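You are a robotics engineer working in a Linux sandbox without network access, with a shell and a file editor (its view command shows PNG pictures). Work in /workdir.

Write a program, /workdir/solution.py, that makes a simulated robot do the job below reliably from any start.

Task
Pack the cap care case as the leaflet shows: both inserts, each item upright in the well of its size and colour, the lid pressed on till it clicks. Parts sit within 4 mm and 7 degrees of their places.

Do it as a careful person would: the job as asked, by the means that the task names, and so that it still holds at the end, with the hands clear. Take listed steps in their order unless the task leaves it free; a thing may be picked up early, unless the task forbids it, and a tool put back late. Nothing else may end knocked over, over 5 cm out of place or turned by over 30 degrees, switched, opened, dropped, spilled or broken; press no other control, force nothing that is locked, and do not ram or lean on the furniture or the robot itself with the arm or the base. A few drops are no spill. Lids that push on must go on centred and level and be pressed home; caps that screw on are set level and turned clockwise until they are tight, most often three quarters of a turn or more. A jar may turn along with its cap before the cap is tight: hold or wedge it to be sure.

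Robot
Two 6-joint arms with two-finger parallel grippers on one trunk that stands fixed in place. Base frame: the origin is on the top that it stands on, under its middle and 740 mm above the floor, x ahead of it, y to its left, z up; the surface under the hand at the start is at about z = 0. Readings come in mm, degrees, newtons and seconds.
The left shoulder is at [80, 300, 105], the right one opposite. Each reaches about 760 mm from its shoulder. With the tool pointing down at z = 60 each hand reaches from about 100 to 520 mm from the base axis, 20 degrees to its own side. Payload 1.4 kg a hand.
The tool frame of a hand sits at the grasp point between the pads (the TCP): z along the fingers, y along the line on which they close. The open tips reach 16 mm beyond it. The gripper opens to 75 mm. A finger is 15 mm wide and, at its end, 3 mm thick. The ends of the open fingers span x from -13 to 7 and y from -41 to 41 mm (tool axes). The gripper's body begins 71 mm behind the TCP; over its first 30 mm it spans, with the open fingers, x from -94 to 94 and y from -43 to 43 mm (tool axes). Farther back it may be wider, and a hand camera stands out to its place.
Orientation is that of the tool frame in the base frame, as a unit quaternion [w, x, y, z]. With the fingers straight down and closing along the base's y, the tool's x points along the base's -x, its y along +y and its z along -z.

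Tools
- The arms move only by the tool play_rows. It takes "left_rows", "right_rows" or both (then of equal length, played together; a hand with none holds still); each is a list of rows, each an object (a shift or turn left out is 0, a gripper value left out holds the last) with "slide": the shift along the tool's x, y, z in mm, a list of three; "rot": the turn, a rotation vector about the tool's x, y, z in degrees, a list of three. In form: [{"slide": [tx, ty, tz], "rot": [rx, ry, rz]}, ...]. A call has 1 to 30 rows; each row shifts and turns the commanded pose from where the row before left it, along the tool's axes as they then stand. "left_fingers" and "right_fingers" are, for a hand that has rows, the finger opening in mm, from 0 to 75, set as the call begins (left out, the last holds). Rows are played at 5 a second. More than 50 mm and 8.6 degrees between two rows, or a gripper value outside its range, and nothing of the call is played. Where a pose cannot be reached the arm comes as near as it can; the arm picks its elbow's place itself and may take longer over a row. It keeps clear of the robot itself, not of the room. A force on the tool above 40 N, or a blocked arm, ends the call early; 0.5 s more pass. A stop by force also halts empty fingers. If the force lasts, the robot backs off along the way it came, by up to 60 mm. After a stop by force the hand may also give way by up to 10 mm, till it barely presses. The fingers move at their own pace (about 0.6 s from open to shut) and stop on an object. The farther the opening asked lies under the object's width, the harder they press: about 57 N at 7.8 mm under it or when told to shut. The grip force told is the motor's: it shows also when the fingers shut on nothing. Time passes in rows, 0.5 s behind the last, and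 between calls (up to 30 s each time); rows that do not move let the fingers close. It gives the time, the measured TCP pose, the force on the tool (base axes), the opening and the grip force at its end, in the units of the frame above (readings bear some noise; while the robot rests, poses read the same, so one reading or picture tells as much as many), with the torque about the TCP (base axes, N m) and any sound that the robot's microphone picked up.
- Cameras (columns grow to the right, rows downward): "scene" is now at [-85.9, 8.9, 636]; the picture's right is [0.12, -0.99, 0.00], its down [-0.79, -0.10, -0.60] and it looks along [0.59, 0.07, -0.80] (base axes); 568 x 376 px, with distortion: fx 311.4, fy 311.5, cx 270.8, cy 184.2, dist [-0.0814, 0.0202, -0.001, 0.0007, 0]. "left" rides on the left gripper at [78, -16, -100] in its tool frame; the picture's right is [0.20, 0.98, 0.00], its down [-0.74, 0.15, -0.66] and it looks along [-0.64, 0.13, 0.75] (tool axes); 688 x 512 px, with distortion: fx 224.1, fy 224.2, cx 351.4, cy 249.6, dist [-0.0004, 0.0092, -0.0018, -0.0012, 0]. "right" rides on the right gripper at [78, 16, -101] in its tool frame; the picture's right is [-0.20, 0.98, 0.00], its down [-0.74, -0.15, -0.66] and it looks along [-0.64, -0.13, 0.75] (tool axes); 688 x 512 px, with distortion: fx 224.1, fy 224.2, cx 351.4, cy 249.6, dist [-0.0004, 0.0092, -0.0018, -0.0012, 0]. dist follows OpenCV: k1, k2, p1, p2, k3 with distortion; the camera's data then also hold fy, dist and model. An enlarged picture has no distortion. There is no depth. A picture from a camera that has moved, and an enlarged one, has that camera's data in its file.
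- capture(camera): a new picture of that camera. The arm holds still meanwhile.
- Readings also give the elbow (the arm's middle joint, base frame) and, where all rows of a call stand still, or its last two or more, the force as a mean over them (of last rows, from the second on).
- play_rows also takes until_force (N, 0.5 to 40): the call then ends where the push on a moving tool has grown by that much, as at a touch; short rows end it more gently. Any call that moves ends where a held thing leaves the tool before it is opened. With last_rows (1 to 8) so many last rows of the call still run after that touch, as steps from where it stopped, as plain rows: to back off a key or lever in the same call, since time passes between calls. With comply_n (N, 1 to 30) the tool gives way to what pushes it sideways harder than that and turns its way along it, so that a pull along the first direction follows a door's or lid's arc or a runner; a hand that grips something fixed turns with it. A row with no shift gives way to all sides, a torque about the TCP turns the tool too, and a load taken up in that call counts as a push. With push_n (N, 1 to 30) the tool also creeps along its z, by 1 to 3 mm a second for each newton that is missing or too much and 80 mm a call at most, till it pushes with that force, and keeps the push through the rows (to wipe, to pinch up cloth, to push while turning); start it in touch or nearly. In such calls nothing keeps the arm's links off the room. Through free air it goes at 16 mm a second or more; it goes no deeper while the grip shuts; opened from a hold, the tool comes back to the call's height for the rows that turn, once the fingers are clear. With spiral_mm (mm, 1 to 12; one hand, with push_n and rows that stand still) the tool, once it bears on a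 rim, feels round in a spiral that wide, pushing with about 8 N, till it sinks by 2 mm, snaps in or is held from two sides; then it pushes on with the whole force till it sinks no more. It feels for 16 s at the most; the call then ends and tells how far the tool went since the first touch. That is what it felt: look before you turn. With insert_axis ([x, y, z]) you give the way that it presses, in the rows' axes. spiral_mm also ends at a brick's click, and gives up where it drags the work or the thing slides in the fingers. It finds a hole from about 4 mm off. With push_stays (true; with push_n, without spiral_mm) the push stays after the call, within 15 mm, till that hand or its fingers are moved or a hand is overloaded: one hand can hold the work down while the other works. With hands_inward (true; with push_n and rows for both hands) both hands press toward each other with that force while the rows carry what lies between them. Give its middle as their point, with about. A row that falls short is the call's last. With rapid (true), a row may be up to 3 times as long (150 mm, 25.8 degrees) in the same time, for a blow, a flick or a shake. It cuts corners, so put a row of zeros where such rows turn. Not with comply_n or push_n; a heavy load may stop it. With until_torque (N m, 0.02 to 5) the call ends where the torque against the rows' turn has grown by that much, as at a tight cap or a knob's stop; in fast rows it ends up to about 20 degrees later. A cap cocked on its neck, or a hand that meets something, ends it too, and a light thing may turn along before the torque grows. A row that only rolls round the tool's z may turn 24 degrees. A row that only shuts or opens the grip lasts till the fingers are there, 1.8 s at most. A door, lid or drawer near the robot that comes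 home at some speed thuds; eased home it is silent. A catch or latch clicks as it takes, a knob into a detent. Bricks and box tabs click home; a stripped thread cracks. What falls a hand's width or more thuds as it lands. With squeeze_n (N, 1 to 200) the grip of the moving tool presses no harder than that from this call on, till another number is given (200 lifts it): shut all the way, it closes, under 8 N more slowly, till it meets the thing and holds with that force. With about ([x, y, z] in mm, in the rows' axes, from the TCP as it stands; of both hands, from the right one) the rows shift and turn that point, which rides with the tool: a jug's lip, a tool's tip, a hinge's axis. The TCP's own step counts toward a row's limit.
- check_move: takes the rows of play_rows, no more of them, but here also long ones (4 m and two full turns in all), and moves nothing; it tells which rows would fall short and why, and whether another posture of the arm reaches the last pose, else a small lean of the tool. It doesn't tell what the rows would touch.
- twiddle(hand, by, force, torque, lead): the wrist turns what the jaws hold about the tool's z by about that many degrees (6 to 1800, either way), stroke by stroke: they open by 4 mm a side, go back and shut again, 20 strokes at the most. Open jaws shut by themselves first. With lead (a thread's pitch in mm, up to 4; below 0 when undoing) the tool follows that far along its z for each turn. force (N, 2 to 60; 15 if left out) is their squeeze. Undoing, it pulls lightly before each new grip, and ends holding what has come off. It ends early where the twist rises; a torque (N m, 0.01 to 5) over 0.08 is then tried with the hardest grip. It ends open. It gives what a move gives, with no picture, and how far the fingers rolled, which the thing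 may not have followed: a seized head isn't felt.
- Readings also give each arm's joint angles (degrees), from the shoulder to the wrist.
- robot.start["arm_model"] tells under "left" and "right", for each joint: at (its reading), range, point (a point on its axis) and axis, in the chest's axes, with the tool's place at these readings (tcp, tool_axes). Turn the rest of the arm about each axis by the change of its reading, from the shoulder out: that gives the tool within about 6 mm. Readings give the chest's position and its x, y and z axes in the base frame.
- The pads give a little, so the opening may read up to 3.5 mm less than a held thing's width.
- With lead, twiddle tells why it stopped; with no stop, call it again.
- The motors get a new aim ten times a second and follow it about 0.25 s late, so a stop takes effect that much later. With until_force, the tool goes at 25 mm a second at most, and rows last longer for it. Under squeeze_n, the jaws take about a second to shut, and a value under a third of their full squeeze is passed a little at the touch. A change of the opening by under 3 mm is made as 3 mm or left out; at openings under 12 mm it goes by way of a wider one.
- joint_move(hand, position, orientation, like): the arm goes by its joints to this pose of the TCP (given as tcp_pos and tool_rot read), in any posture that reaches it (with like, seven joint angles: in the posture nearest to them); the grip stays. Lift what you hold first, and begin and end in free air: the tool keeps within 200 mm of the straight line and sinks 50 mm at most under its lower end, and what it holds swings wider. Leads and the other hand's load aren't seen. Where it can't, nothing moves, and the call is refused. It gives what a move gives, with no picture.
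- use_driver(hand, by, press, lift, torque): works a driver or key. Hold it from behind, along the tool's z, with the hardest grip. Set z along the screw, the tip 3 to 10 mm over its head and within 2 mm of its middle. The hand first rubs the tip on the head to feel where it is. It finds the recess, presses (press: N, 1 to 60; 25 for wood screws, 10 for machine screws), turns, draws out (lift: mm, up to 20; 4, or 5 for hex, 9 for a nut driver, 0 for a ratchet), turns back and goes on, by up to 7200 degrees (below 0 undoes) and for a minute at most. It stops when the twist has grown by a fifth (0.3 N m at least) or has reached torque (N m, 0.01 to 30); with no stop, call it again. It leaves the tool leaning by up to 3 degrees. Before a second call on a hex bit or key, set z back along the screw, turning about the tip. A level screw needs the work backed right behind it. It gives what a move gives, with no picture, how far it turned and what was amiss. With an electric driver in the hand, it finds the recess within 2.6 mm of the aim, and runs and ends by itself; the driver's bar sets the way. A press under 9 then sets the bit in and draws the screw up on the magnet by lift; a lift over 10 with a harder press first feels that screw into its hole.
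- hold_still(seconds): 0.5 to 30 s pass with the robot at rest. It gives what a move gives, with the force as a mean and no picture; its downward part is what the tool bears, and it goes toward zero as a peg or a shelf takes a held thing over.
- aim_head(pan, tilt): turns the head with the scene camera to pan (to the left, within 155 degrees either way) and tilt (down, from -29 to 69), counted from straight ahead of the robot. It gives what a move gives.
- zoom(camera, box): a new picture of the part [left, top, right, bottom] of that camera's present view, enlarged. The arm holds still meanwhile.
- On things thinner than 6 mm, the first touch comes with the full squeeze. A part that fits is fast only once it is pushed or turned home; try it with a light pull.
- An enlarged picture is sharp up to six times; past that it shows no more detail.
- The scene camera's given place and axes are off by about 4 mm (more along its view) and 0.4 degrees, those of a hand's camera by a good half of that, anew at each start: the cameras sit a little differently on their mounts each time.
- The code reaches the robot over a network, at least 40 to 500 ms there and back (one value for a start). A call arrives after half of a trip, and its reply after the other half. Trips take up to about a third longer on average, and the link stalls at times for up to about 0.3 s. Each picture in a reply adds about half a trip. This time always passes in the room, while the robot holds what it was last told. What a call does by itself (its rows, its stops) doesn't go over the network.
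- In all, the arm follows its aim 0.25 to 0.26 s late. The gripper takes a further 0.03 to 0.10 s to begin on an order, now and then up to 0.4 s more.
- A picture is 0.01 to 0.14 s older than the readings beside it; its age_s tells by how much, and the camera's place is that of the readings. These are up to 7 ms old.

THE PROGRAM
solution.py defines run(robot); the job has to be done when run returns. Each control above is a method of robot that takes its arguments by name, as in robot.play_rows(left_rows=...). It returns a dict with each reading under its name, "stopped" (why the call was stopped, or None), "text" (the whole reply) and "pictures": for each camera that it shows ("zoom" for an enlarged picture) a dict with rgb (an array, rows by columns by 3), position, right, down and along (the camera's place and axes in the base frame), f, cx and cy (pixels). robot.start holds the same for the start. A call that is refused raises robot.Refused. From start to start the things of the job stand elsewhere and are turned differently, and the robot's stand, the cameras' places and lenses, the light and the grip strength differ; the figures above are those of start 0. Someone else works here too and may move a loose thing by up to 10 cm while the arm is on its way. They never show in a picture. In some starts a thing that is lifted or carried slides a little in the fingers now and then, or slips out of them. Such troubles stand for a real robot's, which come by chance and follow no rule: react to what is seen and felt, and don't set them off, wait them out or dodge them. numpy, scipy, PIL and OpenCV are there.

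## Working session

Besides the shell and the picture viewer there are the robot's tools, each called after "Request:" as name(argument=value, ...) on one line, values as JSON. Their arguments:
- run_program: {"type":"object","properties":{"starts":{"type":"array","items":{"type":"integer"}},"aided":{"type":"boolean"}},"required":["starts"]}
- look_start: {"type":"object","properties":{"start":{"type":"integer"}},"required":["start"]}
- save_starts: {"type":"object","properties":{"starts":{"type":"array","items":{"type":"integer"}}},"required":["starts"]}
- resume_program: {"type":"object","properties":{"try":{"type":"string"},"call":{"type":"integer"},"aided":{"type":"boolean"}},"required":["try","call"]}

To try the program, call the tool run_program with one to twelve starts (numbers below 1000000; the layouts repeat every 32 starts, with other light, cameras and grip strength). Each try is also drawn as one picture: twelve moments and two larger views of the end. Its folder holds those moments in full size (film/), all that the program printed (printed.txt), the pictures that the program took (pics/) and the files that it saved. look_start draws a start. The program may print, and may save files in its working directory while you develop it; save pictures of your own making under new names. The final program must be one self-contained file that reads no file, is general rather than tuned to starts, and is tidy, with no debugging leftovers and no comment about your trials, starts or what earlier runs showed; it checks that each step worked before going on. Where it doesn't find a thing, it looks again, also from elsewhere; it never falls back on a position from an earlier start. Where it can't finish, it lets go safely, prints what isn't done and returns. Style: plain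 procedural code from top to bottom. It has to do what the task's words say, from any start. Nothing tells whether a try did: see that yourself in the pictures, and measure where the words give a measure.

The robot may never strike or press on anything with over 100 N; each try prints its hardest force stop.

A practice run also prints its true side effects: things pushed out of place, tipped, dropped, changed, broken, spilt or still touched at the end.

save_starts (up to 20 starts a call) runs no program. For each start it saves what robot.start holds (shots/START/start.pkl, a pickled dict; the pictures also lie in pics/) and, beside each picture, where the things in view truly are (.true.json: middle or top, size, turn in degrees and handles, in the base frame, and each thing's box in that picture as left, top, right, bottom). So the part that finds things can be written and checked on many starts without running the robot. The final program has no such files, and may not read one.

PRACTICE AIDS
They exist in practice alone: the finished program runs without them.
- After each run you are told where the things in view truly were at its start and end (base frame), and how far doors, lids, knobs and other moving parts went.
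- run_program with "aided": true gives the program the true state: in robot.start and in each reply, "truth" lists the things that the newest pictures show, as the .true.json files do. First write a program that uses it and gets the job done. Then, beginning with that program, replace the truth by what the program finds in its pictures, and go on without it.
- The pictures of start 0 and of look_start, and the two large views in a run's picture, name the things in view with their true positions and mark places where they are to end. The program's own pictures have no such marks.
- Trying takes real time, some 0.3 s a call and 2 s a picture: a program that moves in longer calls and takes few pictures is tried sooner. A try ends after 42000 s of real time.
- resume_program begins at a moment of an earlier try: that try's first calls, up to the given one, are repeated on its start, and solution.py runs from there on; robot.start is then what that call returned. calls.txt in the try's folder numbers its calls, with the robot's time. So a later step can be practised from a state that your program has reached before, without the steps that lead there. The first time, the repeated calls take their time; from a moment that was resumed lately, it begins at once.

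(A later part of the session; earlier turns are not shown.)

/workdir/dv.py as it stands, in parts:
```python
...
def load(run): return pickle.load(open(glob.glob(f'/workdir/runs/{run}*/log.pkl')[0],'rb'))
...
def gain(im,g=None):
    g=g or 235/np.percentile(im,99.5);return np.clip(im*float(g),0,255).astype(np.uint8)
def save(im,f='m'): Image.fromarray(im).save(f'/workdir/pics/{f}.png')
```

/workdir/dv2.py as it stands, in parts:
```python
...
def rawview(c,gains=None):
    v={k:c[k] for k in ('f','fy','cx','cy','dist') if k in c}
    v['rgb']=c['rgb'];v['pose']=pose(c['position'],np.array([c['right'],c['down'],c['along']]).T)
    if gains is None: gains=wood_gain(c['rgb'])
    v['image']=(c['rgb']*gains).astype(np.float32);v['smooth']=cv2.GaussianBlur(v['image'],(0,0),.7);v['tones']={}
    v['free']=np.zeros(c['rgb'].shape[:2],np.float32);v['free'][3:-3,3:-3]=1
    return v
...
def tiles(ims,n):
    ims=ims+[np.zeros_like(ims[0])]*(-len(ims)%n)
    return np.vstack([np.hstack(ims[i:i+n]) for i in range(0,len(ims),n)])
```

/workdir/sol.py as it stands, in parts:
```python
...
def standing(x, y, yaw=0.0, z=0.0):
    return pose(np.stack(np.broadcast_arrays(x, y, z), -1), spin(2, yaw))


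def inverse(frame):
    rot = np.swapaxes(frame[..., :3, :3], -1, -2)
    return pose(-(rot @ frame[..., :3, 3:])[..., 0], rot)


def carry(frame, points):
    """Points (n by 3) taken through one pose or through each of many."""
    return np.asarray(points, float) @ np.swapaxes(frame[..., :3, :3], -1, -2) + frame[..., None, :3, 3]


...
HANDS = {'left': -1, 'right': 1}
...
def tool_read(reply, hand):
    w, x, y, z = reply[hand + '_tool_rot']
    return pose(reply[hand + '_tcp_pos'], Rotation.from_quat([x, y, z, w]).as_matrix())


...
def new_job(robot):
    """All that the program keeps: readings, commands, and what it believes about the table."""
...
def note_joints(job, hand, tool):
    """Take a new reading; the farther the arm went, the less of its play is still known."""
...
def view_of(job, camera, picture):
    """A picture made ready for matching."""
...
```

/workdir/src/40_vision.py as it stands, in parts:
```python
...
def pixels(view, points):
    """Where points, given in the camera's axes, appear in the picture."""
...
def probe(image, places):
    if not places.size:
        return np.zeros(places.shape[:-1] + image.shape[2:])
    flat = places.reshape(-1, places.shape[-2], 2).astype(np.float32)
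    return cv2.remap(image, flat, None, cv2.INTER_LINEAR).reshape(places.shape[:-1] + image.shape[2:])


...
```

Request:
run_program(starts=[0,3,10,12,13,18,19,21,23,25,30,31], aided=true)

```text
start 0: the program ran to its end; ended at 47 s after 24 calls; force stops 0; side effects: none; picture: runs/014_start0/film.png
truly, at the start (base frame, mm): care case middle [349.0, 182.0, 16.0], turned -91.0 degrees; grey insert middle [533.0, -165.0, 21.0], turned -93.0 degrees; wash bottle middle [171.0, 244.0, 39.0], turned 99.0 degrees; rinse bottle middle [493.0, 334.0, 39.0], turned -136.0 degrees; proofer bottle middle [239.0, 504.0, 39.0], turned -73.0 degrees; wax jar middle [324.0, 600.0, 22.0], turned 83.0 degrees; balm jar middle [329.0, 396.0, 22.0], turned 19.0 degrees; green insert middle [548.0, -349.0, 21.0], turned -90.0 degrees; red fabric pen middle [342.0, -100.0, 44.0], turned -79.0 degrees; black fabric pen middle [351.0, -144.0, 44.0], turned -79.0 degrees; purple fabric pen middle [360.0, -188.0, 44.0], turned -79.0 degrees; teal fabric pen middle [369.0, -232.0, 44.0], turned -79.0 degrees; suede eraser middle [154.0, 67.0, 22.0], turned -112.0 degrees; sweatband tape middle [150.0, -108.0, 21.0], turned 87.0 degrees; felt brush middle [188.0, -297.0, 22.0], turned 178.0 degrees; stain soap middle [142.0, -205.0, 22.0], turned 37.0 degrees
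truly, at the end (base frame, mm): care case middle [349.0, 182.0, 16.0], turned -91.0 degrees; grey insert middle [533.0, -165.0, 21.0], turned -93.0 degrees; wash bottle middle [171.0, 244.0, 39.0], turned 99.0 degrees; rinse bottle middle [493.0, 334.0, 39.0], turned -136.0 degrees; green insert middle [548.0, -349.0, 21.0], turned -90.0 degrees; red fabric pen middle [342.0, -100.0, 44.0], turned -79.0 degrees; black fabric pen middle [351.0, -144.0, 44.0], turned -79.0 degrees; purple fabric pen middle [360.0, -188.0, 44.0], turned -79.0 degrees; teal fabric pen middle [369.0, -232.0, 44.0], turned -79.0 degrees; suede eraser middle [154.0, 67.0, 22.0], turned -112.0 degrees; sweatband tape middle [150.0, -108.0, 21.0], turned 87.0 degrees; felt brush middle [188.0, -297.0, 22.0], turned 178.0 degrees; stain soap middle [142.0, -205.0, 22.0], turned 37.0 degrees; lint refill middle [244.0, -123.0, 30.0], turned -5.0 degrees; case lid middle [546.0, 555.0, 47.0], turned -60.0 degrees

start 3: the program ran to its end; ended at 40 s after 24 calls; force stops 0; side effects: none; picture: runs/014_start3/film.png
truly, at the start (base frame, mm): care case middle [327.0, -169.0, 16.0], turned -90.0 degrees; grey insert middle [511.0, -473.0, 21.0], turned -92.0 degrees; wash bottle middle [143.0, -192.0, 39.0], turned 107.0 degrees; rinse bottle middle [225.0, 89.0, 39.0], turned -121.0 degrees; proofer bottle middle [119.0, 107.0, 39.0], turned -69.0 degrees; wax jar middle [272.0, 165.0, 22.0], turned -147.0 degrees; paste jar middle [239.0, 296.0, 22.0], turned -14.0 degrees; balm jar middle [347.0, 245.0, 22.0], turned -98.0 degrees; green insert middle [510.0, -650.0, 21.0], turned -90.0 degrees; red fabric pen middle [370.0, -378.0, 44.0], turned -87.0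 degrees; black fabric pen middle [373.0, -423.0, 44.0], turned -87.0 degrees; purple fabric pen middle [375.0, -468.0, 44.0], turned -87.0 degrees; teal fabric pen middle [378.0, -513.0, 44.0], turned -87.0 degrees; suede eraser middle [242.0, -609.0, 22.0], turned -170.0 degrees; sweatband tape middle [304.0, -407.0, 21.0], turned -123.0 degrees; felt brush middle [164.0, -520.0, 22.0], turned -108.0 degrees
truly, at the end (base frame, mm): care case middle [327.0, -169.0, 16.0], turned -90.0 degrees; grey insert middle [511.0, -473.0, 21.0], turned -92.0 degrees; wash bottle middle [143.0, -192.0, 39.0], turned 107.0 degrees; rinse bottle middle [225.0, 89.0, 39.0], turned -121.0 degrees; proofer bottle middle [119.0, 107.0, 39.0], turned -69.0 degrees; wax jar middle [272.0, 165.0, 22.0], turned -147.0 degrees; paste jar middle [239.0, 296.0, 22.0], turned -14.0 degrees; balm jar middle [347.0, 245.0, 22.0], turned -98.0 degrees; green insert middle [510.0, -650.0, 21.0], turned -90.0 degrees; red fabric pen middle [370.0, -378.0, 44.0], turned -87.0 degrees; black fabric pen middle [373.0, -423.0, 44.0], turned -87.0 degrees; purple fabric pen middle [375.0, -468.0, 44.0], turned -87.0 degrees; teal fabric pen middle [378.0, -513.0, 44.0], turned -87.0 degrees; suede eraser middle [242.0, -609.0, 22.0], turned -170.0 degrees; sweatband tape middle [304.0, -407.0, 21.0], turned -123.0 degrees; felt brush middle [164.0, -520.0, 22.0], turned -108.0 degrees

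start 10: the program ran to its end; ended at 40 s after 24 calls; force stops 0; side effects: none; picture: runs/014_start10/film.png
truly, at the start (base frame, mm): care case middle [377.0, 152.0, 16.0], turned 103.0 degrees; grey insert middle [565.0, -138.0, 21.0], turned -89.0 degrees; wash bottle middle [139.0, 95.0, 39.0], turned -80.0 degrees; rinse bottle middle [434.0, 375.0, 39.0], turned 35.0 degrees; proofer bottle middle [253.0, 533.0, 39.0], turned -20.0 degrees; wax jar middle [142.0, 157.0, 22.0], turned 70.0 degrees; paste jar middle [189.0, 337.0, 22.0], turned 92.0 degrees; balm jar middle [354.0, 518.0, 22.0], turned -67.0 degrees; green insert middle [546.0, -335.0, 21.0], turned -83.0 degrees; red fabric pen middle [292.0, -119.0, 44.0], turned -73.0 degrees; black fabric pen middle [305.0, -162.0, 44.0], turned -73.0 degrees; purple fabric pen middle [319.0, -205.0, 44.0], turned -73.0 degrees; teal fabric pen middle [332.0, -248.0, 44.0], turned -73.0 degrees; suede eraser middle [192.0, 61.0, 22.0], turned 63.0 degrees; sweatband tape middle [140.0, -17.0, 21.0], turned -163.0 degrees; felt brush middle [227.0, -243.0, 22.0], turned -180.0 degrees
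truly, at the end (base frame, mm): care case middle [377.0, 152.0, 16.0], turned 103.0 degrees; grey insert middle [565.0, -138.0, 21.0], turned -89.0 degrees; wash bottle middle [139.0, 95.0, 39.0], turned -80.0 degrees; wax jar middle [142.0, 157.0, 22.0], turned 70.0 degrees; green insert middle [546.0, -335.0, 21.0], turned -83.0 degrees; red fabric pen middle [292.0, -119.0, 44.0], turned -73.0 degrees; black fabric pen middle [305.0, -162.0, 44.0], turned -73.0 degrees; purple fabric pen middle [319.0, -205.0, 44.0], turned -73.0 degrees; teal fabric pen middle [332.0, -248.0, 44.0], turned -73.0 degrees; suede eraser middle [192.0, 61.0, 22.0], turned 63.0 degrees; sweatband tape middle [140.0, -17.0, 21.0], turned -163.0 degrees; felt brush middle [227.0, -243.0, 22.0], turned -180.0 degrees; stain soap middle [73.0, -165.0, 22.0], turned -101.0 degrees; lint refill middle [170.0, -295.0, 30.0], turned 167.0 degrees

start 12: the program ran to its end; ended at 50 s after 24 calls; force stops 0; side effects: none; picture: runs/014_start12/film.png
truly, at the start (base frame, mm): care case middle [307.0, -255.0, 16.0], turned 93.0 degrees; grey insert middle [514.0, -582.0, 21.0], turned -88.0 degrees; wash bottle middle [287.0, -47.0, 39.0], turned -46.0 degrees; rinse bottle middle [100.0, -95.0, 39.0], turned 26.0 degrees; proofer bottle middle [374.0, 61.0, 39.0], turned 169.0 degrees; wax jar middle [268.0, 44.0, 22.0], turned 29.0 degrees; paste jar middle [109.0, -12.0, 22.0], turned 172.0 degrees; balm jar middle [219.0, 209.0, 22.0], turned -166.0 degrees; green insert middle [509.0, -756.0, 21.0], turned -90.0 degrees; red fabric pen middle [365.0, -518.0, 44.0], turned -87.0 degrees; black fabric pen middle [367.0, -563.0, 44.0], turned -87.0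 degrees; purple fabric pen middle [369.0, -608.0, 44.0], turned -87.0 degrees; teal fabric pen middle [372.0, -653.0, 44.0], turned -87.0 degrees; suede eraser middle [195.0, -681.0, 22.0], turned 140.0 degrees; sweatband tape middle [137.0, -446.0, 21.0], turned -33.0 degrees; felt brush middle [284.0, -513.0, 22.0], turned 147.0 degrees
truly, at the end (base frame, mm): care case middle [307.0, -255.0, 16.0], turned 93.0 degrees; grey insert middle [514.0, -582.0, 21.0], turned -88.0 degrees; wash bottle middle [287.0, -47.0, 39.0], turned -46.0 degrees; rinse bottle middle [100.0, -95.0, 39.0], turned 26.0 degrees; proofer bottle middle [374.0, 61.0, 39.0], turned 169.0 degrees; wax jar middle [268.0, 44.0, 22.0], turned 29.0 degrees; paste jar middle [109.0, -12.0, 22.0], turned 172.0 degrees; balm jar middle [219.0, 209.0, 22.0], turned -166.0 degrees; green insert middle [509.0, -756.0, 21.0], turned -90.0 degrees; red fabric pen middle [365.0, -518.0, 44.0], turned -87.0 degrees; black fabric pen middle [367.0, -563.0, 44.0], turned -87.0 degrees; purple fabric pen middle [369.0, -608.0, 44.0], turned -87.0 degrees; teal fabric pen middle [372.0, -653.0, 44.0], turned -87.0 degrees; suede eraser middle [195.0, -681.0, 22.0], turned 140.0 degrees; sweatband tape middle [137.0, -446.0, 21.0], turned -33.0 degrees; felt brush middle [284.0, -513.0, 22.0], turned 147.0 degrees

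start 13: the program ran to its end; ended at 40 s after 24 calls; force stops 0; side effects: none; picture: runs/014_start13/film.png
truly, at the start (base frame, mm): care case middle [294.0, -183.0, 16.0], turned 1.0 degrees; grey insert middle [510.0, -475.0, 21.0], turned -90.0 degrees; wash bottle middle [108.0, 62.0, 39.0], turned -42.0 degrees; rinse bottle middle [284.0, -29.0, 39.0], turned -115.0 degrees; proofer bottle middle [321.0, 160.0, 39.0], turned -22.0 degrees; wax jar middle [223.0, 190.0, 22.0], turned -11.0 degrees; paste jar middle [373.0, 308.0, 22.0], turned 24.0 degrees; balm jar middle [111.0, -10.0, 22.0], turned 80.0 degrees; green insert middle [590.0, -660.0, 21.0], turned 85.0 degrees; red fabric pen middle [380.0, -419.0, 44.0], turned -94.0 degrees; black fabric pen middle [377.0, -463.0, 44.0], turned -94.0 degrees; purple fabric pen middle [374.0, -508.0, 44.0], turned -94.0 degrees; teal fabric pen middle [371.0, -553.0, 44.0], turned -94.0 degrees; suede eraser middle [306.0, -389.0, 22.0], turned 122.0 degrees; sweatband tape middle [404.0, -337.0, 21.0], turned -6.0 degrees; felt brush middle [467.0, -339.0, 22.0], turned 47.0 degrees
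truly, at the end (base frame, mm): care case middle [294.0, -183.0, 16.0], turned 1.0 degrees; grey insert middle [510.0, -475.0, 21.0], turned -90.0 degrees; wash bottle middle [108.0, 62.0, 39.0], turned -42.0 degrees; rinse bottle middle [284.0, -29.0, 39.0], turned -115.0 degrees; proofer bottle middle [321.0, 160.0, 39.0], turned -22.0 degrees; wax jar middle [223.0, 190.0, 22.0], turned -11.0 degrees; paste jar middle [373.0, 308.0, 22.0], turned 24.0 degrees; balm jar middle [111.0, -10.0, 22.0], turned 80.0 degrees; green insert middle [590.0, -660.0, 21.0], turned 85.0 degrees; red fabric pen middle [380.0, -419.0, 44.0], turned -94.0 degrees; black fabric pen middle [377.0, -463.0, 44.0], turned -94.0 degrees; purple fabric pen middle [374.0, -508.0, 44.0], turned -94.0 degrees; teal fabric pen middle [371.0, -553.0, 44.0], turned -94.0 degrees; suede eraser middle [306.0, -389.0, 22.0], turned 122.0 degrees; sweatband tape middle [404.0, -337.0, 21.0], turned -6.0 degrees; felt brush middle [467.0, -339.0, 22.0], turned 47.0 degrees

start 18: the program ran to its end; ended at 47 s after 24 calls; force stops 0; side effects: none; picture: runs/014_start18/film.png
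truly, at the start (base frame, mm): care case middle [320.0, 135.0, 16.0], turned -94.0 degrees; grey insert middle [602.0, -175.0, 21.0], turned 87.0 degrees; wash bottle middle [261.0, 398.0, 39.0], turned 36.0 degrees; rinse bottle middle [386.0, 344.0, 39.0], turned -85.0 degrees; proofer bottle middle [257.0, 499.0, 39.0], turned 124.0 degrees; wax jar middle [483.0, 107.0, 22.0], turned 69.0 degrees; paste jar middle [79.0, 465.0, 22.0], turned 114.0 degrees; balm jar middle [177.0, 532.0, 22.0], turned 128.0 degrees; green insert middle [510.0, -350.0, 21.0], turned -90.0 degrees; red fabric pen middle [296.0, -115.0, 44.0], turned -78.0 degrees; black fabric pen middle [305.0, -159.0, 44.0], turned -78.0 degrees; purple fabric pen middle [314.0, -203.0, 44.0], turned -78.0 degrees; teal fabric pen middle [324.0, -247.0, 44.0], turned -78.0 degrees; suede eraser middle [406.0, -78.0, 22.0], turned 85.0 degrees; sweatband tape middle [133.0, -96.0, 21.0], turned -59.0 degrees; felt brush middle [424.0, -203.0, 22.0], turned -27.0 degrees
truly, at the end (base frame, mm): care case middle [320.0, 135.0, 16.0], turned -94.0 degrees; grey insert middle [602.0, -175.0, 21.0], turned 87.0 degrees; rinse bottle middle [386.0, 344.0, 39.0], turned -85.0 degrees; wax jar middle [483.0, 107.0, 22.0], turned 69.0 degrees; green insert middle [510.0, -350.0, 21.0], turned -90.0 degrees; red fabric pen middle [296.0, -115.0, 44.0], turned -78.0 degrees; black fabric pen middle [305.0, -159.0, 44.0], turned -78.0 degrees; purple fabric pen middle [314.0, -203.0, 44.0], turned -78.0 degrees; teal fabric pen middle [324.0, -247.0, 44.0], turned -78.0 degrees; suede eraser middle [406.0, -78.0, 22.0], turned 85.0 degrees; sweatband tape middle [133.0, -96.0, 21.0], turned -59.0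 degrees; felt brush middle [424.0, -203.0, 22.0], turned -27.0 degrees; stain soap middle [310.0, -325.0, 22.0], turned 177.0 degrees; lint refill middle [134.0, -248.0, 30.0], turned 106.0 degrees

start 19: the program ran to its end; ended at 38 s after 24 calls; force stops 0; side effects: none; picture: runs/014_start19/film.png
truly, at the start (base frame, mm): care case middle [243.0, 54.0, 16.0], turned 157.0 degrees; grey insert middle [526.0, -278.0, 21.0], turned -96.0 degrees; wash bottle middle [376.0, 242.0, 39.0], turned -73.0 degrees; rinse bottle middle [226.0, 355.0, 39.0], turned -116.0 degrees; proofer bottle middle [500.0, 216.0, 39.0], turned -108.0 degrees; wax jar middle [331.0, 395.0, 22.0], turned 62.0 degrees; paste jar middle [249.0, 265.0, 22.0], turned -9.0 degrees; balm jar middle [162.0, 299.0, 22.0], turned -132.0 degrees; green insert middle [487.0, -455.0, 21.0], turned -91.0 degrees; red fabric pen middle [366.0, -190.0, 44.0], turned -97.0 degrees; black fabric pen middle [360.0, -234.0, 44.0], turned -97.0 degrees; purple fabric pen middle [354.0, -279.0, 44.0], turned -97.0 degrees; teal fabric pen middle [348.0, -324.0, 44.0], turned -97.0 degrees; suede eraser middle [484.0, 14.0, 22.0], turned 172.0 degrees; sweatband tape middle [269.0, -170.0, 21.0], turned -122.0 degrees; felt brush middle [207.0, -153.0, 22.0], turned 167.0 degrees
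truly, at the end (base frame, mm): care case middle [243.0, 54.0, 16.0], turned 157.0 degrees; grey insert middle [526.0, -278.0, 21.0], turned -96.0 degrees; wash bottle middle [376.0, 242.0, 39.0], turned -73.0 degrees; proofer bottle middle [500.0, 216.0, 39.0], turned -108.0 degrees; paste jar middle [249.0, 265.0, 22.0], turned -9.0 degrees; balm jar middle [162.0, 299.0, 22.0], turned -132.0 degrees; green insert middle [487.0, -455.0, 21.0], turned -91.0 degrees; red fabric pen middle [366.0, -190.0, 44.0], turned -97.0 degrees; black fabric pen middle [360.0, -234.0, 44.0], turned -97.0 degrees; purple fabric pen middle [354.0, -279.0, 44.0], turned -97.0 degrees; teal fabric pen middle [348.0, -324.0, 44.0], turned -97.0 degrees; suede eraser middle [484.0, 14.0, 22.0], turned 172.0 degrees; sweatband tape middle [269.0, -170.0, 21.0], turned -122.0 degrees; felt brush middle [207.0, -153.0, 22.0], turned 167.0 degrees; stain soap middle [471.0, -76.0, 22.0], turned 56.0 degrees; lint refill middle [305.0, -399.0, 30.0], turned -127.0 degrees

start 21: the program ran to its end; ended at 39 s after 24 calls; force stops 0; side effects: none; picture: runs/014_start21/film.png
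truly, at the start (base frame, mm): care case middle [326.0, -277.0, 16.0], turned -85.0 degrees; grey insert middle [550.0, -576.0, 21.0], turned -90.0 degrees; wash bottle middle [333.0, -47.0, 39.0], turned -121.0 degrees; rinse bottle middle [158.0, -125.0, 39.0], turned -88.0 degrees; proofer bottle middle [175.0, 33.0, 39.0], turned 105.0 degrees; wax jar middle [189.0, -54.0, 22.0], turned 154.0 degrees; paste jar middle [412.0, -52.0, 22.0], turned -33.0 degrees; balm jar middle [492.0, -94.0, 22.0], turned -81.0 degrees; green insert middle [536.0, -751.0, 21.0], turned -88.0 degrees; red fabric pen middle [322.0, -528.0, 44.0], turned -78.0 degrees; black fabric pen middle [331.0, -572.0, 44.0], turned -78.0 degrees; purple fabric pen middle [340.0, -616.0, 44.0], turned -78.0 degrees; teal fabric pen middle [349.0, -660.0, 44.0], turned -78.0 degrees; suede eraser middle [425.0, -523.0, 22.0], turned -30.0 degrees; sweatband tape middle [488.0, -389.0, 21.0], turned -113.0 degrees; felt brush middle [37.0, -477.0, 22.0], turned 101.0 degrees
truly, at the end (base frame, mm): care case middle [326.0, -277.0, 16.0], turned -85.0 degrees; grey insert middle [550.0, -576.0, 21.0], turned -90.0 degrees; wash bottle middle [333.0, -47.0, 39.0], turned -121.0 degrees; rinse bottle middle [158.0, -125.0, 39.0], turned -88.0 degrees; proofer bottle middle [175.0, 33.0, 39.0], turned 105.0 degrees; wax jar middle [189.0, -54.0, 22.0], turned 154.0 degrees; paste jar middle [412.0, -52.0, 22.0], turned -33.0 degrees; balm jar middle [492.0, -94.0, 22.0], turned -81.0 degrees; green insert middle [536.0, -751.0, 21.0], turned -88.0 degrees; red fabric pen middle [322.0, -528.0, 44.0], turned -78.0 degrees; black fabric pen middle [331.0, -572.0, 44.0], turned -78.0 degrees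; purple fabric pen middle [340.0, -616.0, 44.0], turned -78.0 degrees; teal fabric pen middle [349.0, -660.0, 44.0], turned -78.0 degrees; suede eraser middle [425.0, -523.0, 22.0], turned -30.0 degrees; sweatband tape middle [488.0, -389.0, 21.0], turned -113.0 degrees; stain soap middle [247.0, -487.0, 22.0], turned -18.0 degrees

start 23: the program ran to its end; ended at 44 s after 24 calls; force stops 0; side effects: none; picture: runs/014_start23/film.png
truly, at the start (base frame, mm): care case middle [267.0, 23.0, 16.0], turned 8.0 degrees; grey insert middle [510.0, -275.0, 21.0], turned -90.0 degrees; wash bottle middle [367.0, 220.0, 39.0], turned 99.0 degrees; rinse bottle middle [286.0, 466.0, 39.0], turned 142.0 degrees; proofer bottle middle [210.0, 340.0, 39.0], turned -90.0 degrees; wax jar middle [425.0, 310.0, 22.0], turned 31.0 degrees; paste jar middle [194.0, 491.0, 22.0], turned 44.0 degrees; balm jar middle [171.0, 232.0, 22.0], turned 127.0 degrees; green insert middle [539.0, -451.0, 21.0], turned 91.0 degrees; red fabric pen middle [353.0, -186.0, 44.0], turned -92.0 degrees; black fabric pen middle [351.0, -231.0, 44.0], turned -92.0 degrees; purple fabric pen middle [350.0, -276.0, 44.0], turned -92.0 degrees; teal fabric pen middle [349.0, -321.0, 44.0], turned -92.0 degrees; suede eraser middle [299.0, -298.0, 22.0], turned -180.0 degrees; sweatband tape middle [252.0, -420.0, 21.0], turned 50.0 degrees; felt brush middle [431.0, -148.0, 22.0], turned 134.0 degrees
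truly, at the end (base frame, mm): care case middle [267.0, 23.0, 16.0], turned 8.0 degrees; grey insert middle [510.0, -275.0, 21.0], turned -90.0 degrees; wash bottle middle [367.0, 220.0, 39.0], turned 99.0 degrees; wax jar middle [425.0, 310.0, 22.0], turned 31.0 degrees; balm jar middle [171.0, 232.0, 22.0], turned 127.0 degrees; green insert middle [539.0, -451.0, 21.0], turned 91.0 degrees; red fabric pen middle [353.0, -186.0, 44.0], turned -92.0 degrees; black fabric pen middle [351.0, -231.0, 44.0], turned -92.0 degrees; purple fabric pen middle [350.0, -276.0, 44.0], turned -92.0 degrees; teal fabric pen middle [349.0, -321.0, 44.0], turned -92.0 degrees; suede eraser middle [299.0, -298.0, 22.0], turned -180.0 degrees; sweatband tape middle [252.0, -420.0, 21.0], turned 50.0 degrees; felt brush middle [431.0, -148.0, 22.0], turned 134.0 degrees; stain soap middle [220.0, -244.0, 22.0], turned -92.0 degrees; lint refill middle [167.0, -425.0, 30.0], turned -15.0 degrees

start 25: the program ran to its end; ended at 44 s after 24 calls; force stops 0; side effects: none; picture: runs/014_start25/film.png
truly, at the start (base frame, mm): care case middle [343.0, -254.0, 16.0], turned -89.0 degrees; grey insert middle [558.0, -587.0, 21.0], turned -92.0 degrees; wash bottle middle [181.0, -106.0, 39.0], turned 156.0 degrees; rinse bottle middle [242.0, -41.0, 39.0], turned -122.0 degrees; proofer bottle middle [257.0, 245.0, 39.0], turned -140.0 degrees; wax jar middle [158.0, 219.0, 22.0], turned -97.0 degrees; paste jar middle [177.0, -201.0, 22.0], turned 132.0 degrees; balm jar middle [131.0, -9.0, 22.0], turned -122.0 degrees; green insert middle [510.0, -750.0, 21.0], turned -90.0 degrees; red fabric pen middle [360.0, -468.0, 44.0], turned -94.0 degrees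; black fabric pen middle [357.0, -513.0, 44.0], turned -94.0 degrees; purple fabric pen middle [355.0, -558.0, 44.0], turned -94.0 degrees; teal fabric pen middle [352.0, -603.0, 44.0], turned -94.0 degrees; suede eraser middle [229.0, -715.0, 22.0], turned -13.0 degrees; sweatband tape middle [490.0, -333.0, 21.0], turned -165.0 degrees; felt brush middle [128.0, -477.0, 22.0], turned -15.0 degrees
truly, at the end (base frame, mm): care case middle [343.0, -254.0, 16.0], turned -89.0 degrees; grey insert middle [558.0, -587.0, 21.0], turned -92.0 degrees; wash bottle middle [181.0, -106.0, 39.0], turned 156.0 degrees; rinse bottle middle [242.0, -41.0, 39.0], turned -122.0 degrees; proofer bottle middle [257.0, 245.0, 39.0], turned -140.0 degrees; wax jar middle [158.0, 219.0, 22.0], turned -97.0 degrees; paste jar middle [177.0, -201.0, 22.0], turned 132.0 degrees; balm jar middle [131.0, -9.0, 22.0], turned -122.0 degrees; green insert middle [510.0, -750.0, 21.0], turned -90.0 degrees; red fabric pen middle [360.0, -468.0, 44.0], turned -94.0 degrees; black fabric pen middle [357.0, -513.0, 44.0], turned -94.0 degrees; purple fabric pen middle [355.0, -558.0, 44.0], turned -94.0 degrees; teal fabric pen middle [352.0, -603.0, 44.0], turned -94.0 degrees; suede eraser middle [229.0, -715.0, 22.0], turned -13.0 degrees; sweatband tape middle [490.0, -333.0, 21.0], turned -165.0 degrees; felt brush middle [128.0, -477.0, 22.0], turned -15.0 degrees

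start 30: the program ran to its end; ended at 47 s after 24 calls; force stops 0; side effects: none; picture: runs/014_start30/film.png
truly, at the start (base frame, mm): care case middle [393.0, 138.0, 16.0], turned 81.0 degrees; grey insert middle [563.0, -171.0, 21.0], turned -98.0 degrees; wash bottle middle [222.0, 281.0, 39.0], turned -88.0 degrees; rinse bottle middle [301.0, 598.0, 39.0], turned 91.0 degrees; proofer bottle middle [228.0, 563.0, 39.0], turned -122.0 degrees; wax jar middle [193.0, 134.0, 22.0], turned 39.0 degrees; balm jar middle [253.0, 454.0, 22.0], turned 29.0 degrees; green insert middle [617.0, -346.0, 21.0], turned -92.0 degrees; red fabric pen middle [394.0, -118.0, 44.0], turned -86.0 degrees; black fabric pen middle [398.0, -162.0, 44.0], turned -86.0 degrees; purple fabric pen middle [401.0, -207.0, 44.0], turned -86.0 degrees; teal fabric pen middle [405.0, -252.0, 44.0], turned -86.0 degrees; suede eraser middle [264.0, -256.0, 22.0], turned 178.0 degrees; sweatband tape middle [310.0, -173.0, 21.0], turned 30.0 degrees; felt brush middle [469.0, -383.0, 22.0], turned -92.0 degrees; stain soap middle [461.0, -295.0, 22.0], turned -2.0 degrees
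truly, at the end (base frame, mm): care case middle [393.0, 138.0, 16.0], turned 81.0 degrees; grey insert middle [563.0, -171.0, 21.0], turned -98.0 degrees; wax jar middle [193.0, 134.0, 22.0], turned 39.0 degrees; green insert middle [617.0, -346.0, 21.0], turned -92.0 degrees; red fabric pen middle [394.0, -118.0, 44.0], turned -86.0 degrees; black fabric pen middle [398.0, -162.0, 44.0], turned -86.0 degrees; purple fabric pen middle [401.0, -207.0, 44.0], turned -86.0 degrees; teal fabric pen middle [405.0, -252.0, 44.0], turned -86.0 degrees; suede eraser middle [264.0, -256.0, 22.0], turned 178.0 degrees; sweatband tape middle [310.0, -173.0, 21.0], turned 30.0 degrees; felt brush middle [469.0, -383.0, 22.0], turned -92.0 degrees; stain soap middle [461.0, -295.0, 22.0], turned -2.0 degrees; lint refill middle [303.0, -390.0, 30.0], turned 100.0 degrees; case lid middle [542.0, 507.0, 47.0], turned -15.0 degrees

start 31: the program ran to its end; ended at 38 s after 24 calls; force stops 0; side effects: none; picture: runs/014_start31/film.png
truly, at the start (base frame, mm): care case middle [292.0, 41.0, 16.0], turned 44.0 degrees; grey insert middle [595.0, -276.0, 21.0], turned -82.0 degrees; wash bottle middle [188.0, 319.0, 39.0], turned 152.0 degrees; rinse bottle middle [166.0, 259.0, 39.0], turned -66.0 degrees; proofer bottle middle [477.0, 281.0, 39.0], turned -15.0 degrees; wax jar middle [302.0, 357.0, 22.0], turned 48.0 degrees; paste jar middle [169.0, 504.0, 22.0], turned 81.0 degrees; balm jar middle [330.0, 285.0, 22.0], turned -172.0 degrees; green insert middle [510.0, -450.0, 21.0], turned -90.0 degrees; red fabric pen middle [365.0, -225.0, 44.0], turned -94.0 degrees; black fabric pen middle [363.0, -270.0, 44.0], turned -94.0 degrees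; purple fabric pen middle [360.0, -314.0, 44.0], turned -94.0 degrees; teal fabric pen middle [357.0, -359.0, 44.0], turned -94.0 degrees; suede eraser middle [281.0, -254.0, 22.0], turned 139.0 degrees; sweatband tape middle [186.0, -231.0, 21.0], turned 34.0 degrees; felt brush middle [348.0, -450.0, 22.0], turned -159.0 degrees
truly, at the end (base frame, mm): care case middle [292.0, 41.0, 16.0], turned 44.0 degrees; grey insert middle [595.0, -276.0, 21.0], turned -82.0 degrees; rinse bottle middle [166.0, 259.0, 39.0], turned -66.0 degrees; proofer bottle middle [477.0, 281.0, 39.0], turned -15.0 degrees; balm jar middle [330.0, 285.0, 22.0], turned -172.0 degrees; green insert middle [510.0, -450.0, 21.0], turned -90.0 degrees; red fabric pen middle [365.0, -225.0, 44.0], turned -94.0 degrees; black fabric pen middle [363.0, -270.0, 44.0], turned -94.0 degrees; purple fabric pen middle [360.0, -314.0, 44.0], turned -94.0 degrees; teal fabric pen middle [357.0, -359.0, 44.0], turned -94.0 degrees; suede eraser middle [281.0, -254.0, 22.0], turned 139.0 degrees; sweatband tape middle [186.0, -231.0, 21.0], turned 34.0 degrees; felt brush middle [348.0, -450.0, 22.0], turned -159.0 degrees; stain soap middle [238.0, -453.0, 22.0], turned -22.0 degrees; lint refill middle [232.0, -369.0, 30.0], turned 107.0 degrees; case lid middle [482.0, 550.0, 47.0], turned 86.0 degrees
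```

```bash
cd /workdir
cat > sv.py <<'EOF'
from dv2 import *
RUNS=[0,3,10,12,13,18,19,21,23,25,30,31]
def loadrun(s): return dict(pickle.load(open(f'/workdir/runs/014_start{s}/log.pkl','rb')))
def setup(s):
    L=loadrun(s);job=new_job(SimpleNamespace(start=L['start']))
    for h in HANDS: note_joints(job,h,tool_read(L['park'],h))
    return L,job
EOF
cat > g7.py <<'EOF'
from sv import *
ims=[]
for s in (0,12,13,18,19,30):
    L,job=setup(s);V=[view_of(job,'scene',r['pictures']['zoom']) for k,r in L.items() if k.startswith('tile')]
    x,y=np.meshgrid(np.arange(800,-100,-2.5),np.arange(950,-1000,-2.5),indexing='ij');P=np.stack([x,y,0*x],-1)
    out=np.zeros(x.shape+(3,));W=np.zeros(x.shape)
    for v in V:
        d=carry(inverse(v['pose']),P.reshape(-1,3)).reshape(P.shape);u=pixels(v,d)
        w=np.minimum(np.minimum(u[...,0],567-u[...,0]),np.minimum(u[...,1],376-u[...,1]))*(d[...,2]>0)
        k=w>W;out[k]=probe(v['image'],u)[k];W[k]=w[k]
    ims.append(np.clip(out,0,255).astype(np.uint8))
save(tiles(ims,2))
EOF
python3 g7.py
```

```text
(no output)
```

View /workdir/pics/m.png

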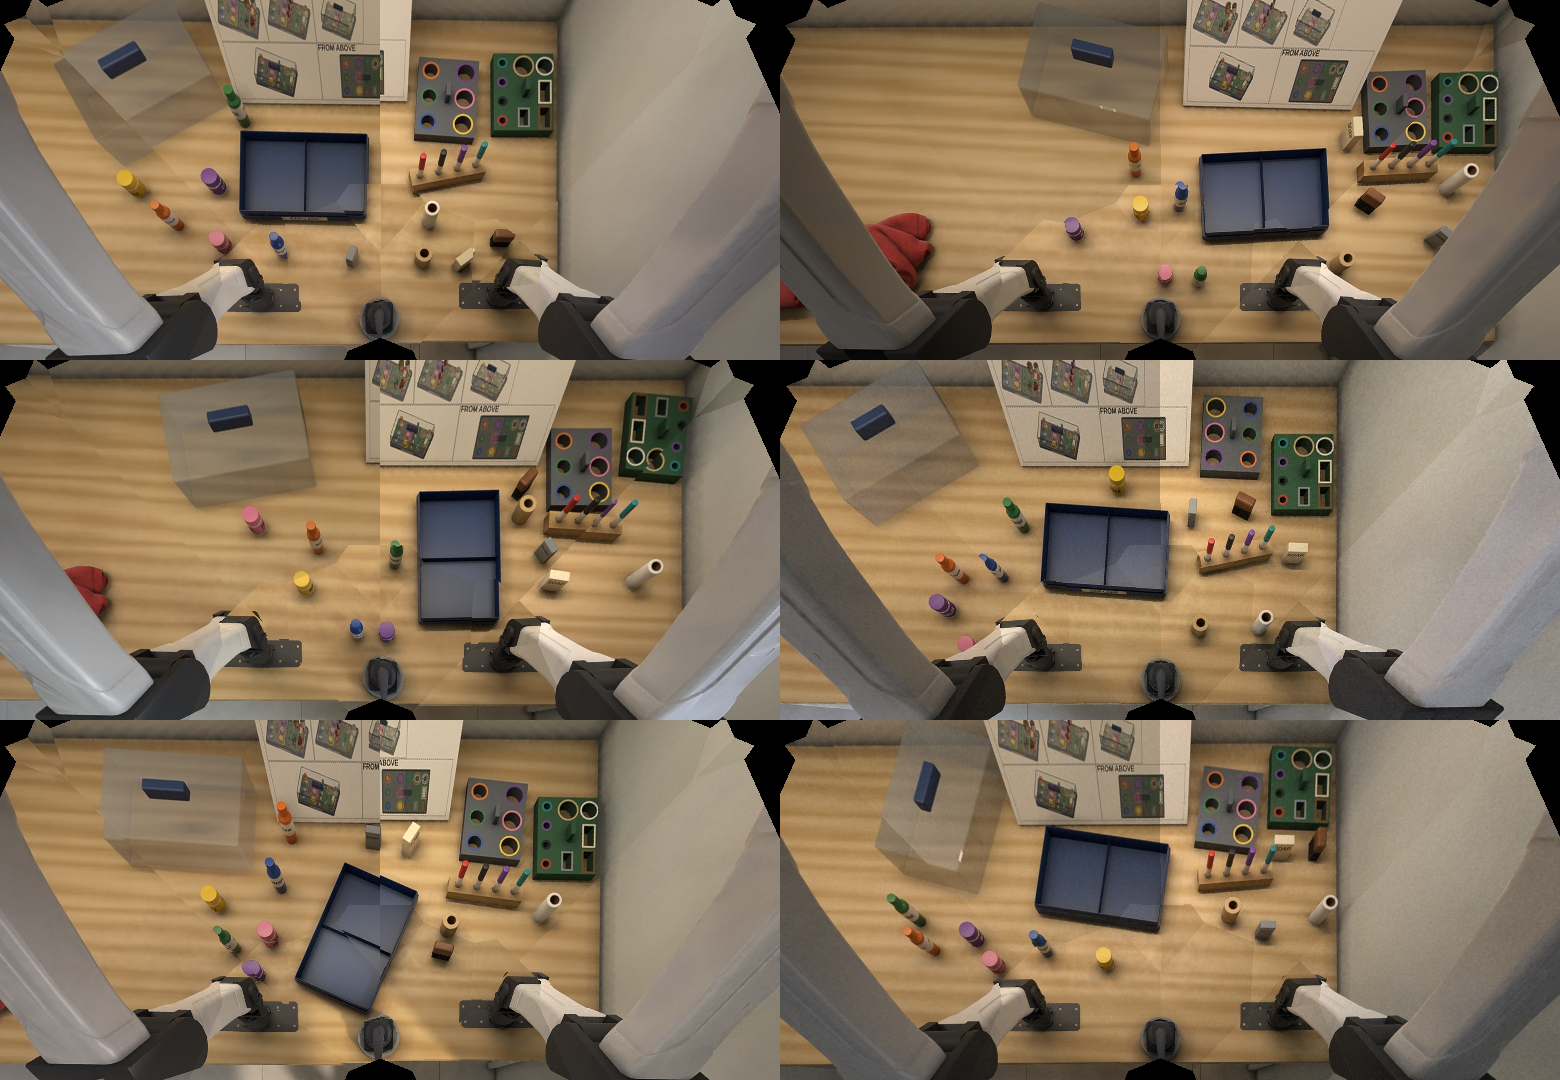

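```bash
cd /workdir && cat > g8.py <<'EOF'
from sv import *
L=dict(load('013'));c=L['wide45']['pictures']['scene']
a=cv2.resize(gain(c['rgb'])[20:240,310:568],None,fx=3,fy=3,interpolation=cv2.INTER_CUBIC)
L2=loadrun(19);b=cv2.resize(gain(L2['left0']['pictures']['left']['rgb']),(887,660))
save(np.hstack([a,b]))
EOF
python3 g8.py
```

```text
(no output)
```

View /workdir/pics/m.png

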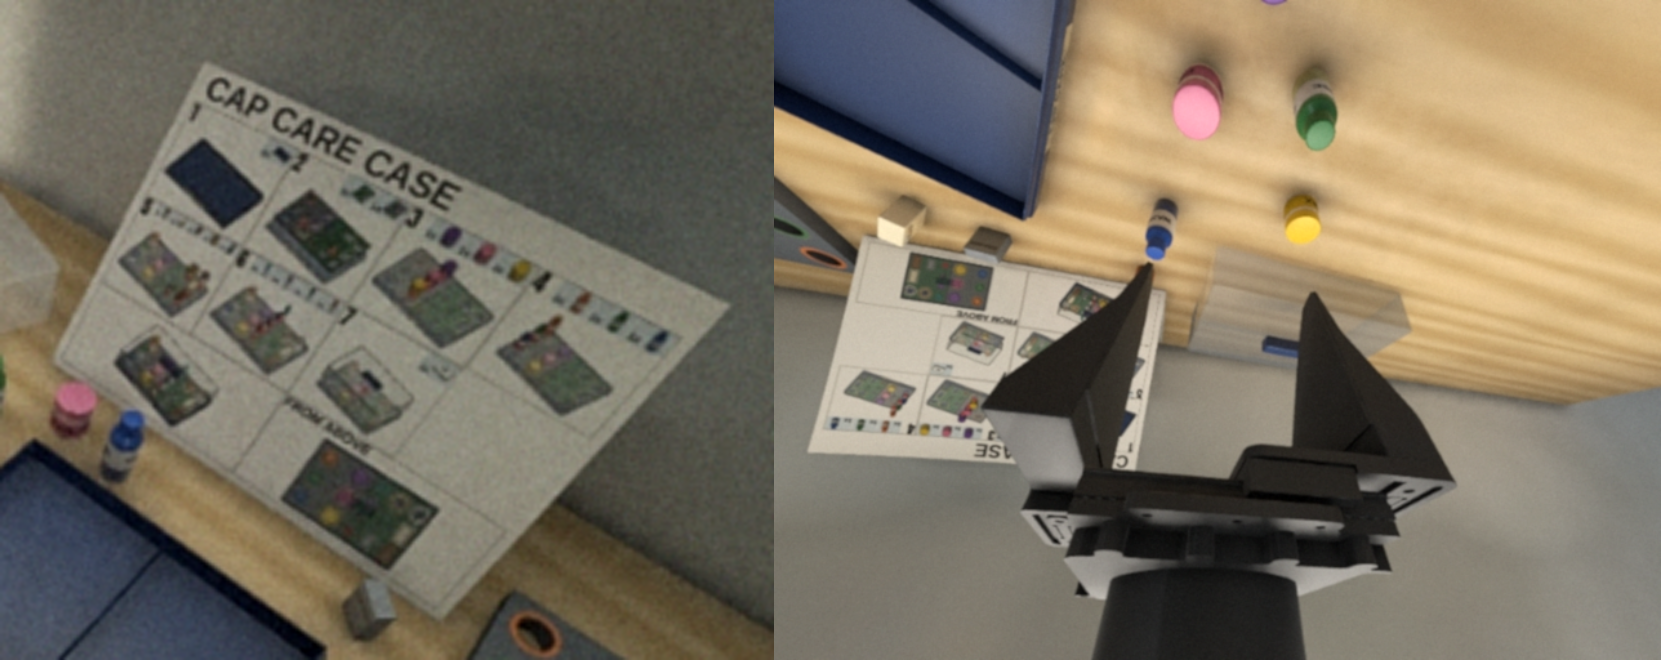

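```bash
cd /workdir && cat > g8.py <<'EOF'
from sv import *
from scipy.optimize import least_squares
L=dict(load('013'));c=L['wide45']['pictures']['scene'];v=rawview(c,1)
uv=(np.array([[52,363],[441,619],[731,304],[205,62]])+.5)/3-.5+[310,20]
def P(x):
    T=standing(x[0],x[1],x[2]);w,h,a=x[3],x[4],np.radians(x[5])
    return carry(T,[[0,w/2,1],[0,-w/2,1],[h*np.sin(a),-w/2,1+h*np.cos(a)],[h*np.sin(a),w/2,1+h*np.cos(a)]])
s=least_squares(lambda x:(pixels(v,carry(inverse(v['pose']),P(x)))-uv).ravel(),[440,130,0,420,297,20]);print(s.x,s.fun)
# rectified leaflet from a survey tile
ims=[]
for run,x0,y0 in ((0,540,130),(12,540,-270)):
    L,job=setup(run);V=[view_of(job,'scene',r['pictures']['zoom']) for k,r in L.items() if k.startswith('tile')]
    a=np.radians(s.x[5]);h,y=np.meshgrid(np.arange(320,-20,-.6),np.arange(240,-240,-.6),indexing='ij');Q=np.stack([x0+h*np.sin(a),y0+y,h*np.cos(a)],-1)
    out=np.zeros(h.shape+(3,));W=np.zeros(h.shape)
    for v in V:
        d=carry(inverse(v['pose']),Q.reshape(-1,3)).reshape(Q.shape);u=pixels(v,d)
        w=np.minimum(np.minimum(u[...,0],567-u[...,0]),np.minimum(u[...,1],376-u[...,1]))*(d[...,2]>0)
        k=w>W;out[k]=probe(v['image'],u)[k];W[k]=w[k]
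    im=np.clip(out,0,255).astype(np.uint8);print(np.median(out[(h>10)&(h<100)&(np.abs(y)<200)],0))
    for yy in range(-200,201,50): i=int((240-yy)/.6);im[::6,i]=(255,0,0)
    for hh in range(0,301,50): i=int((320-hh)/.6);im[i,::6]=(255,0,0)
    ims.append(im)
save(tiles(ims,2))
EOF
python3 g8.py
```

```text
[446.25 143.11   0.32 424.5  303.95  29.12] [ 0.2  -0.21 -0.06  0.25  0.03 -0.22 -0.14  0.2 ]
[164.92 147.99 123.37]
[178.67 159.89 136.43]
```

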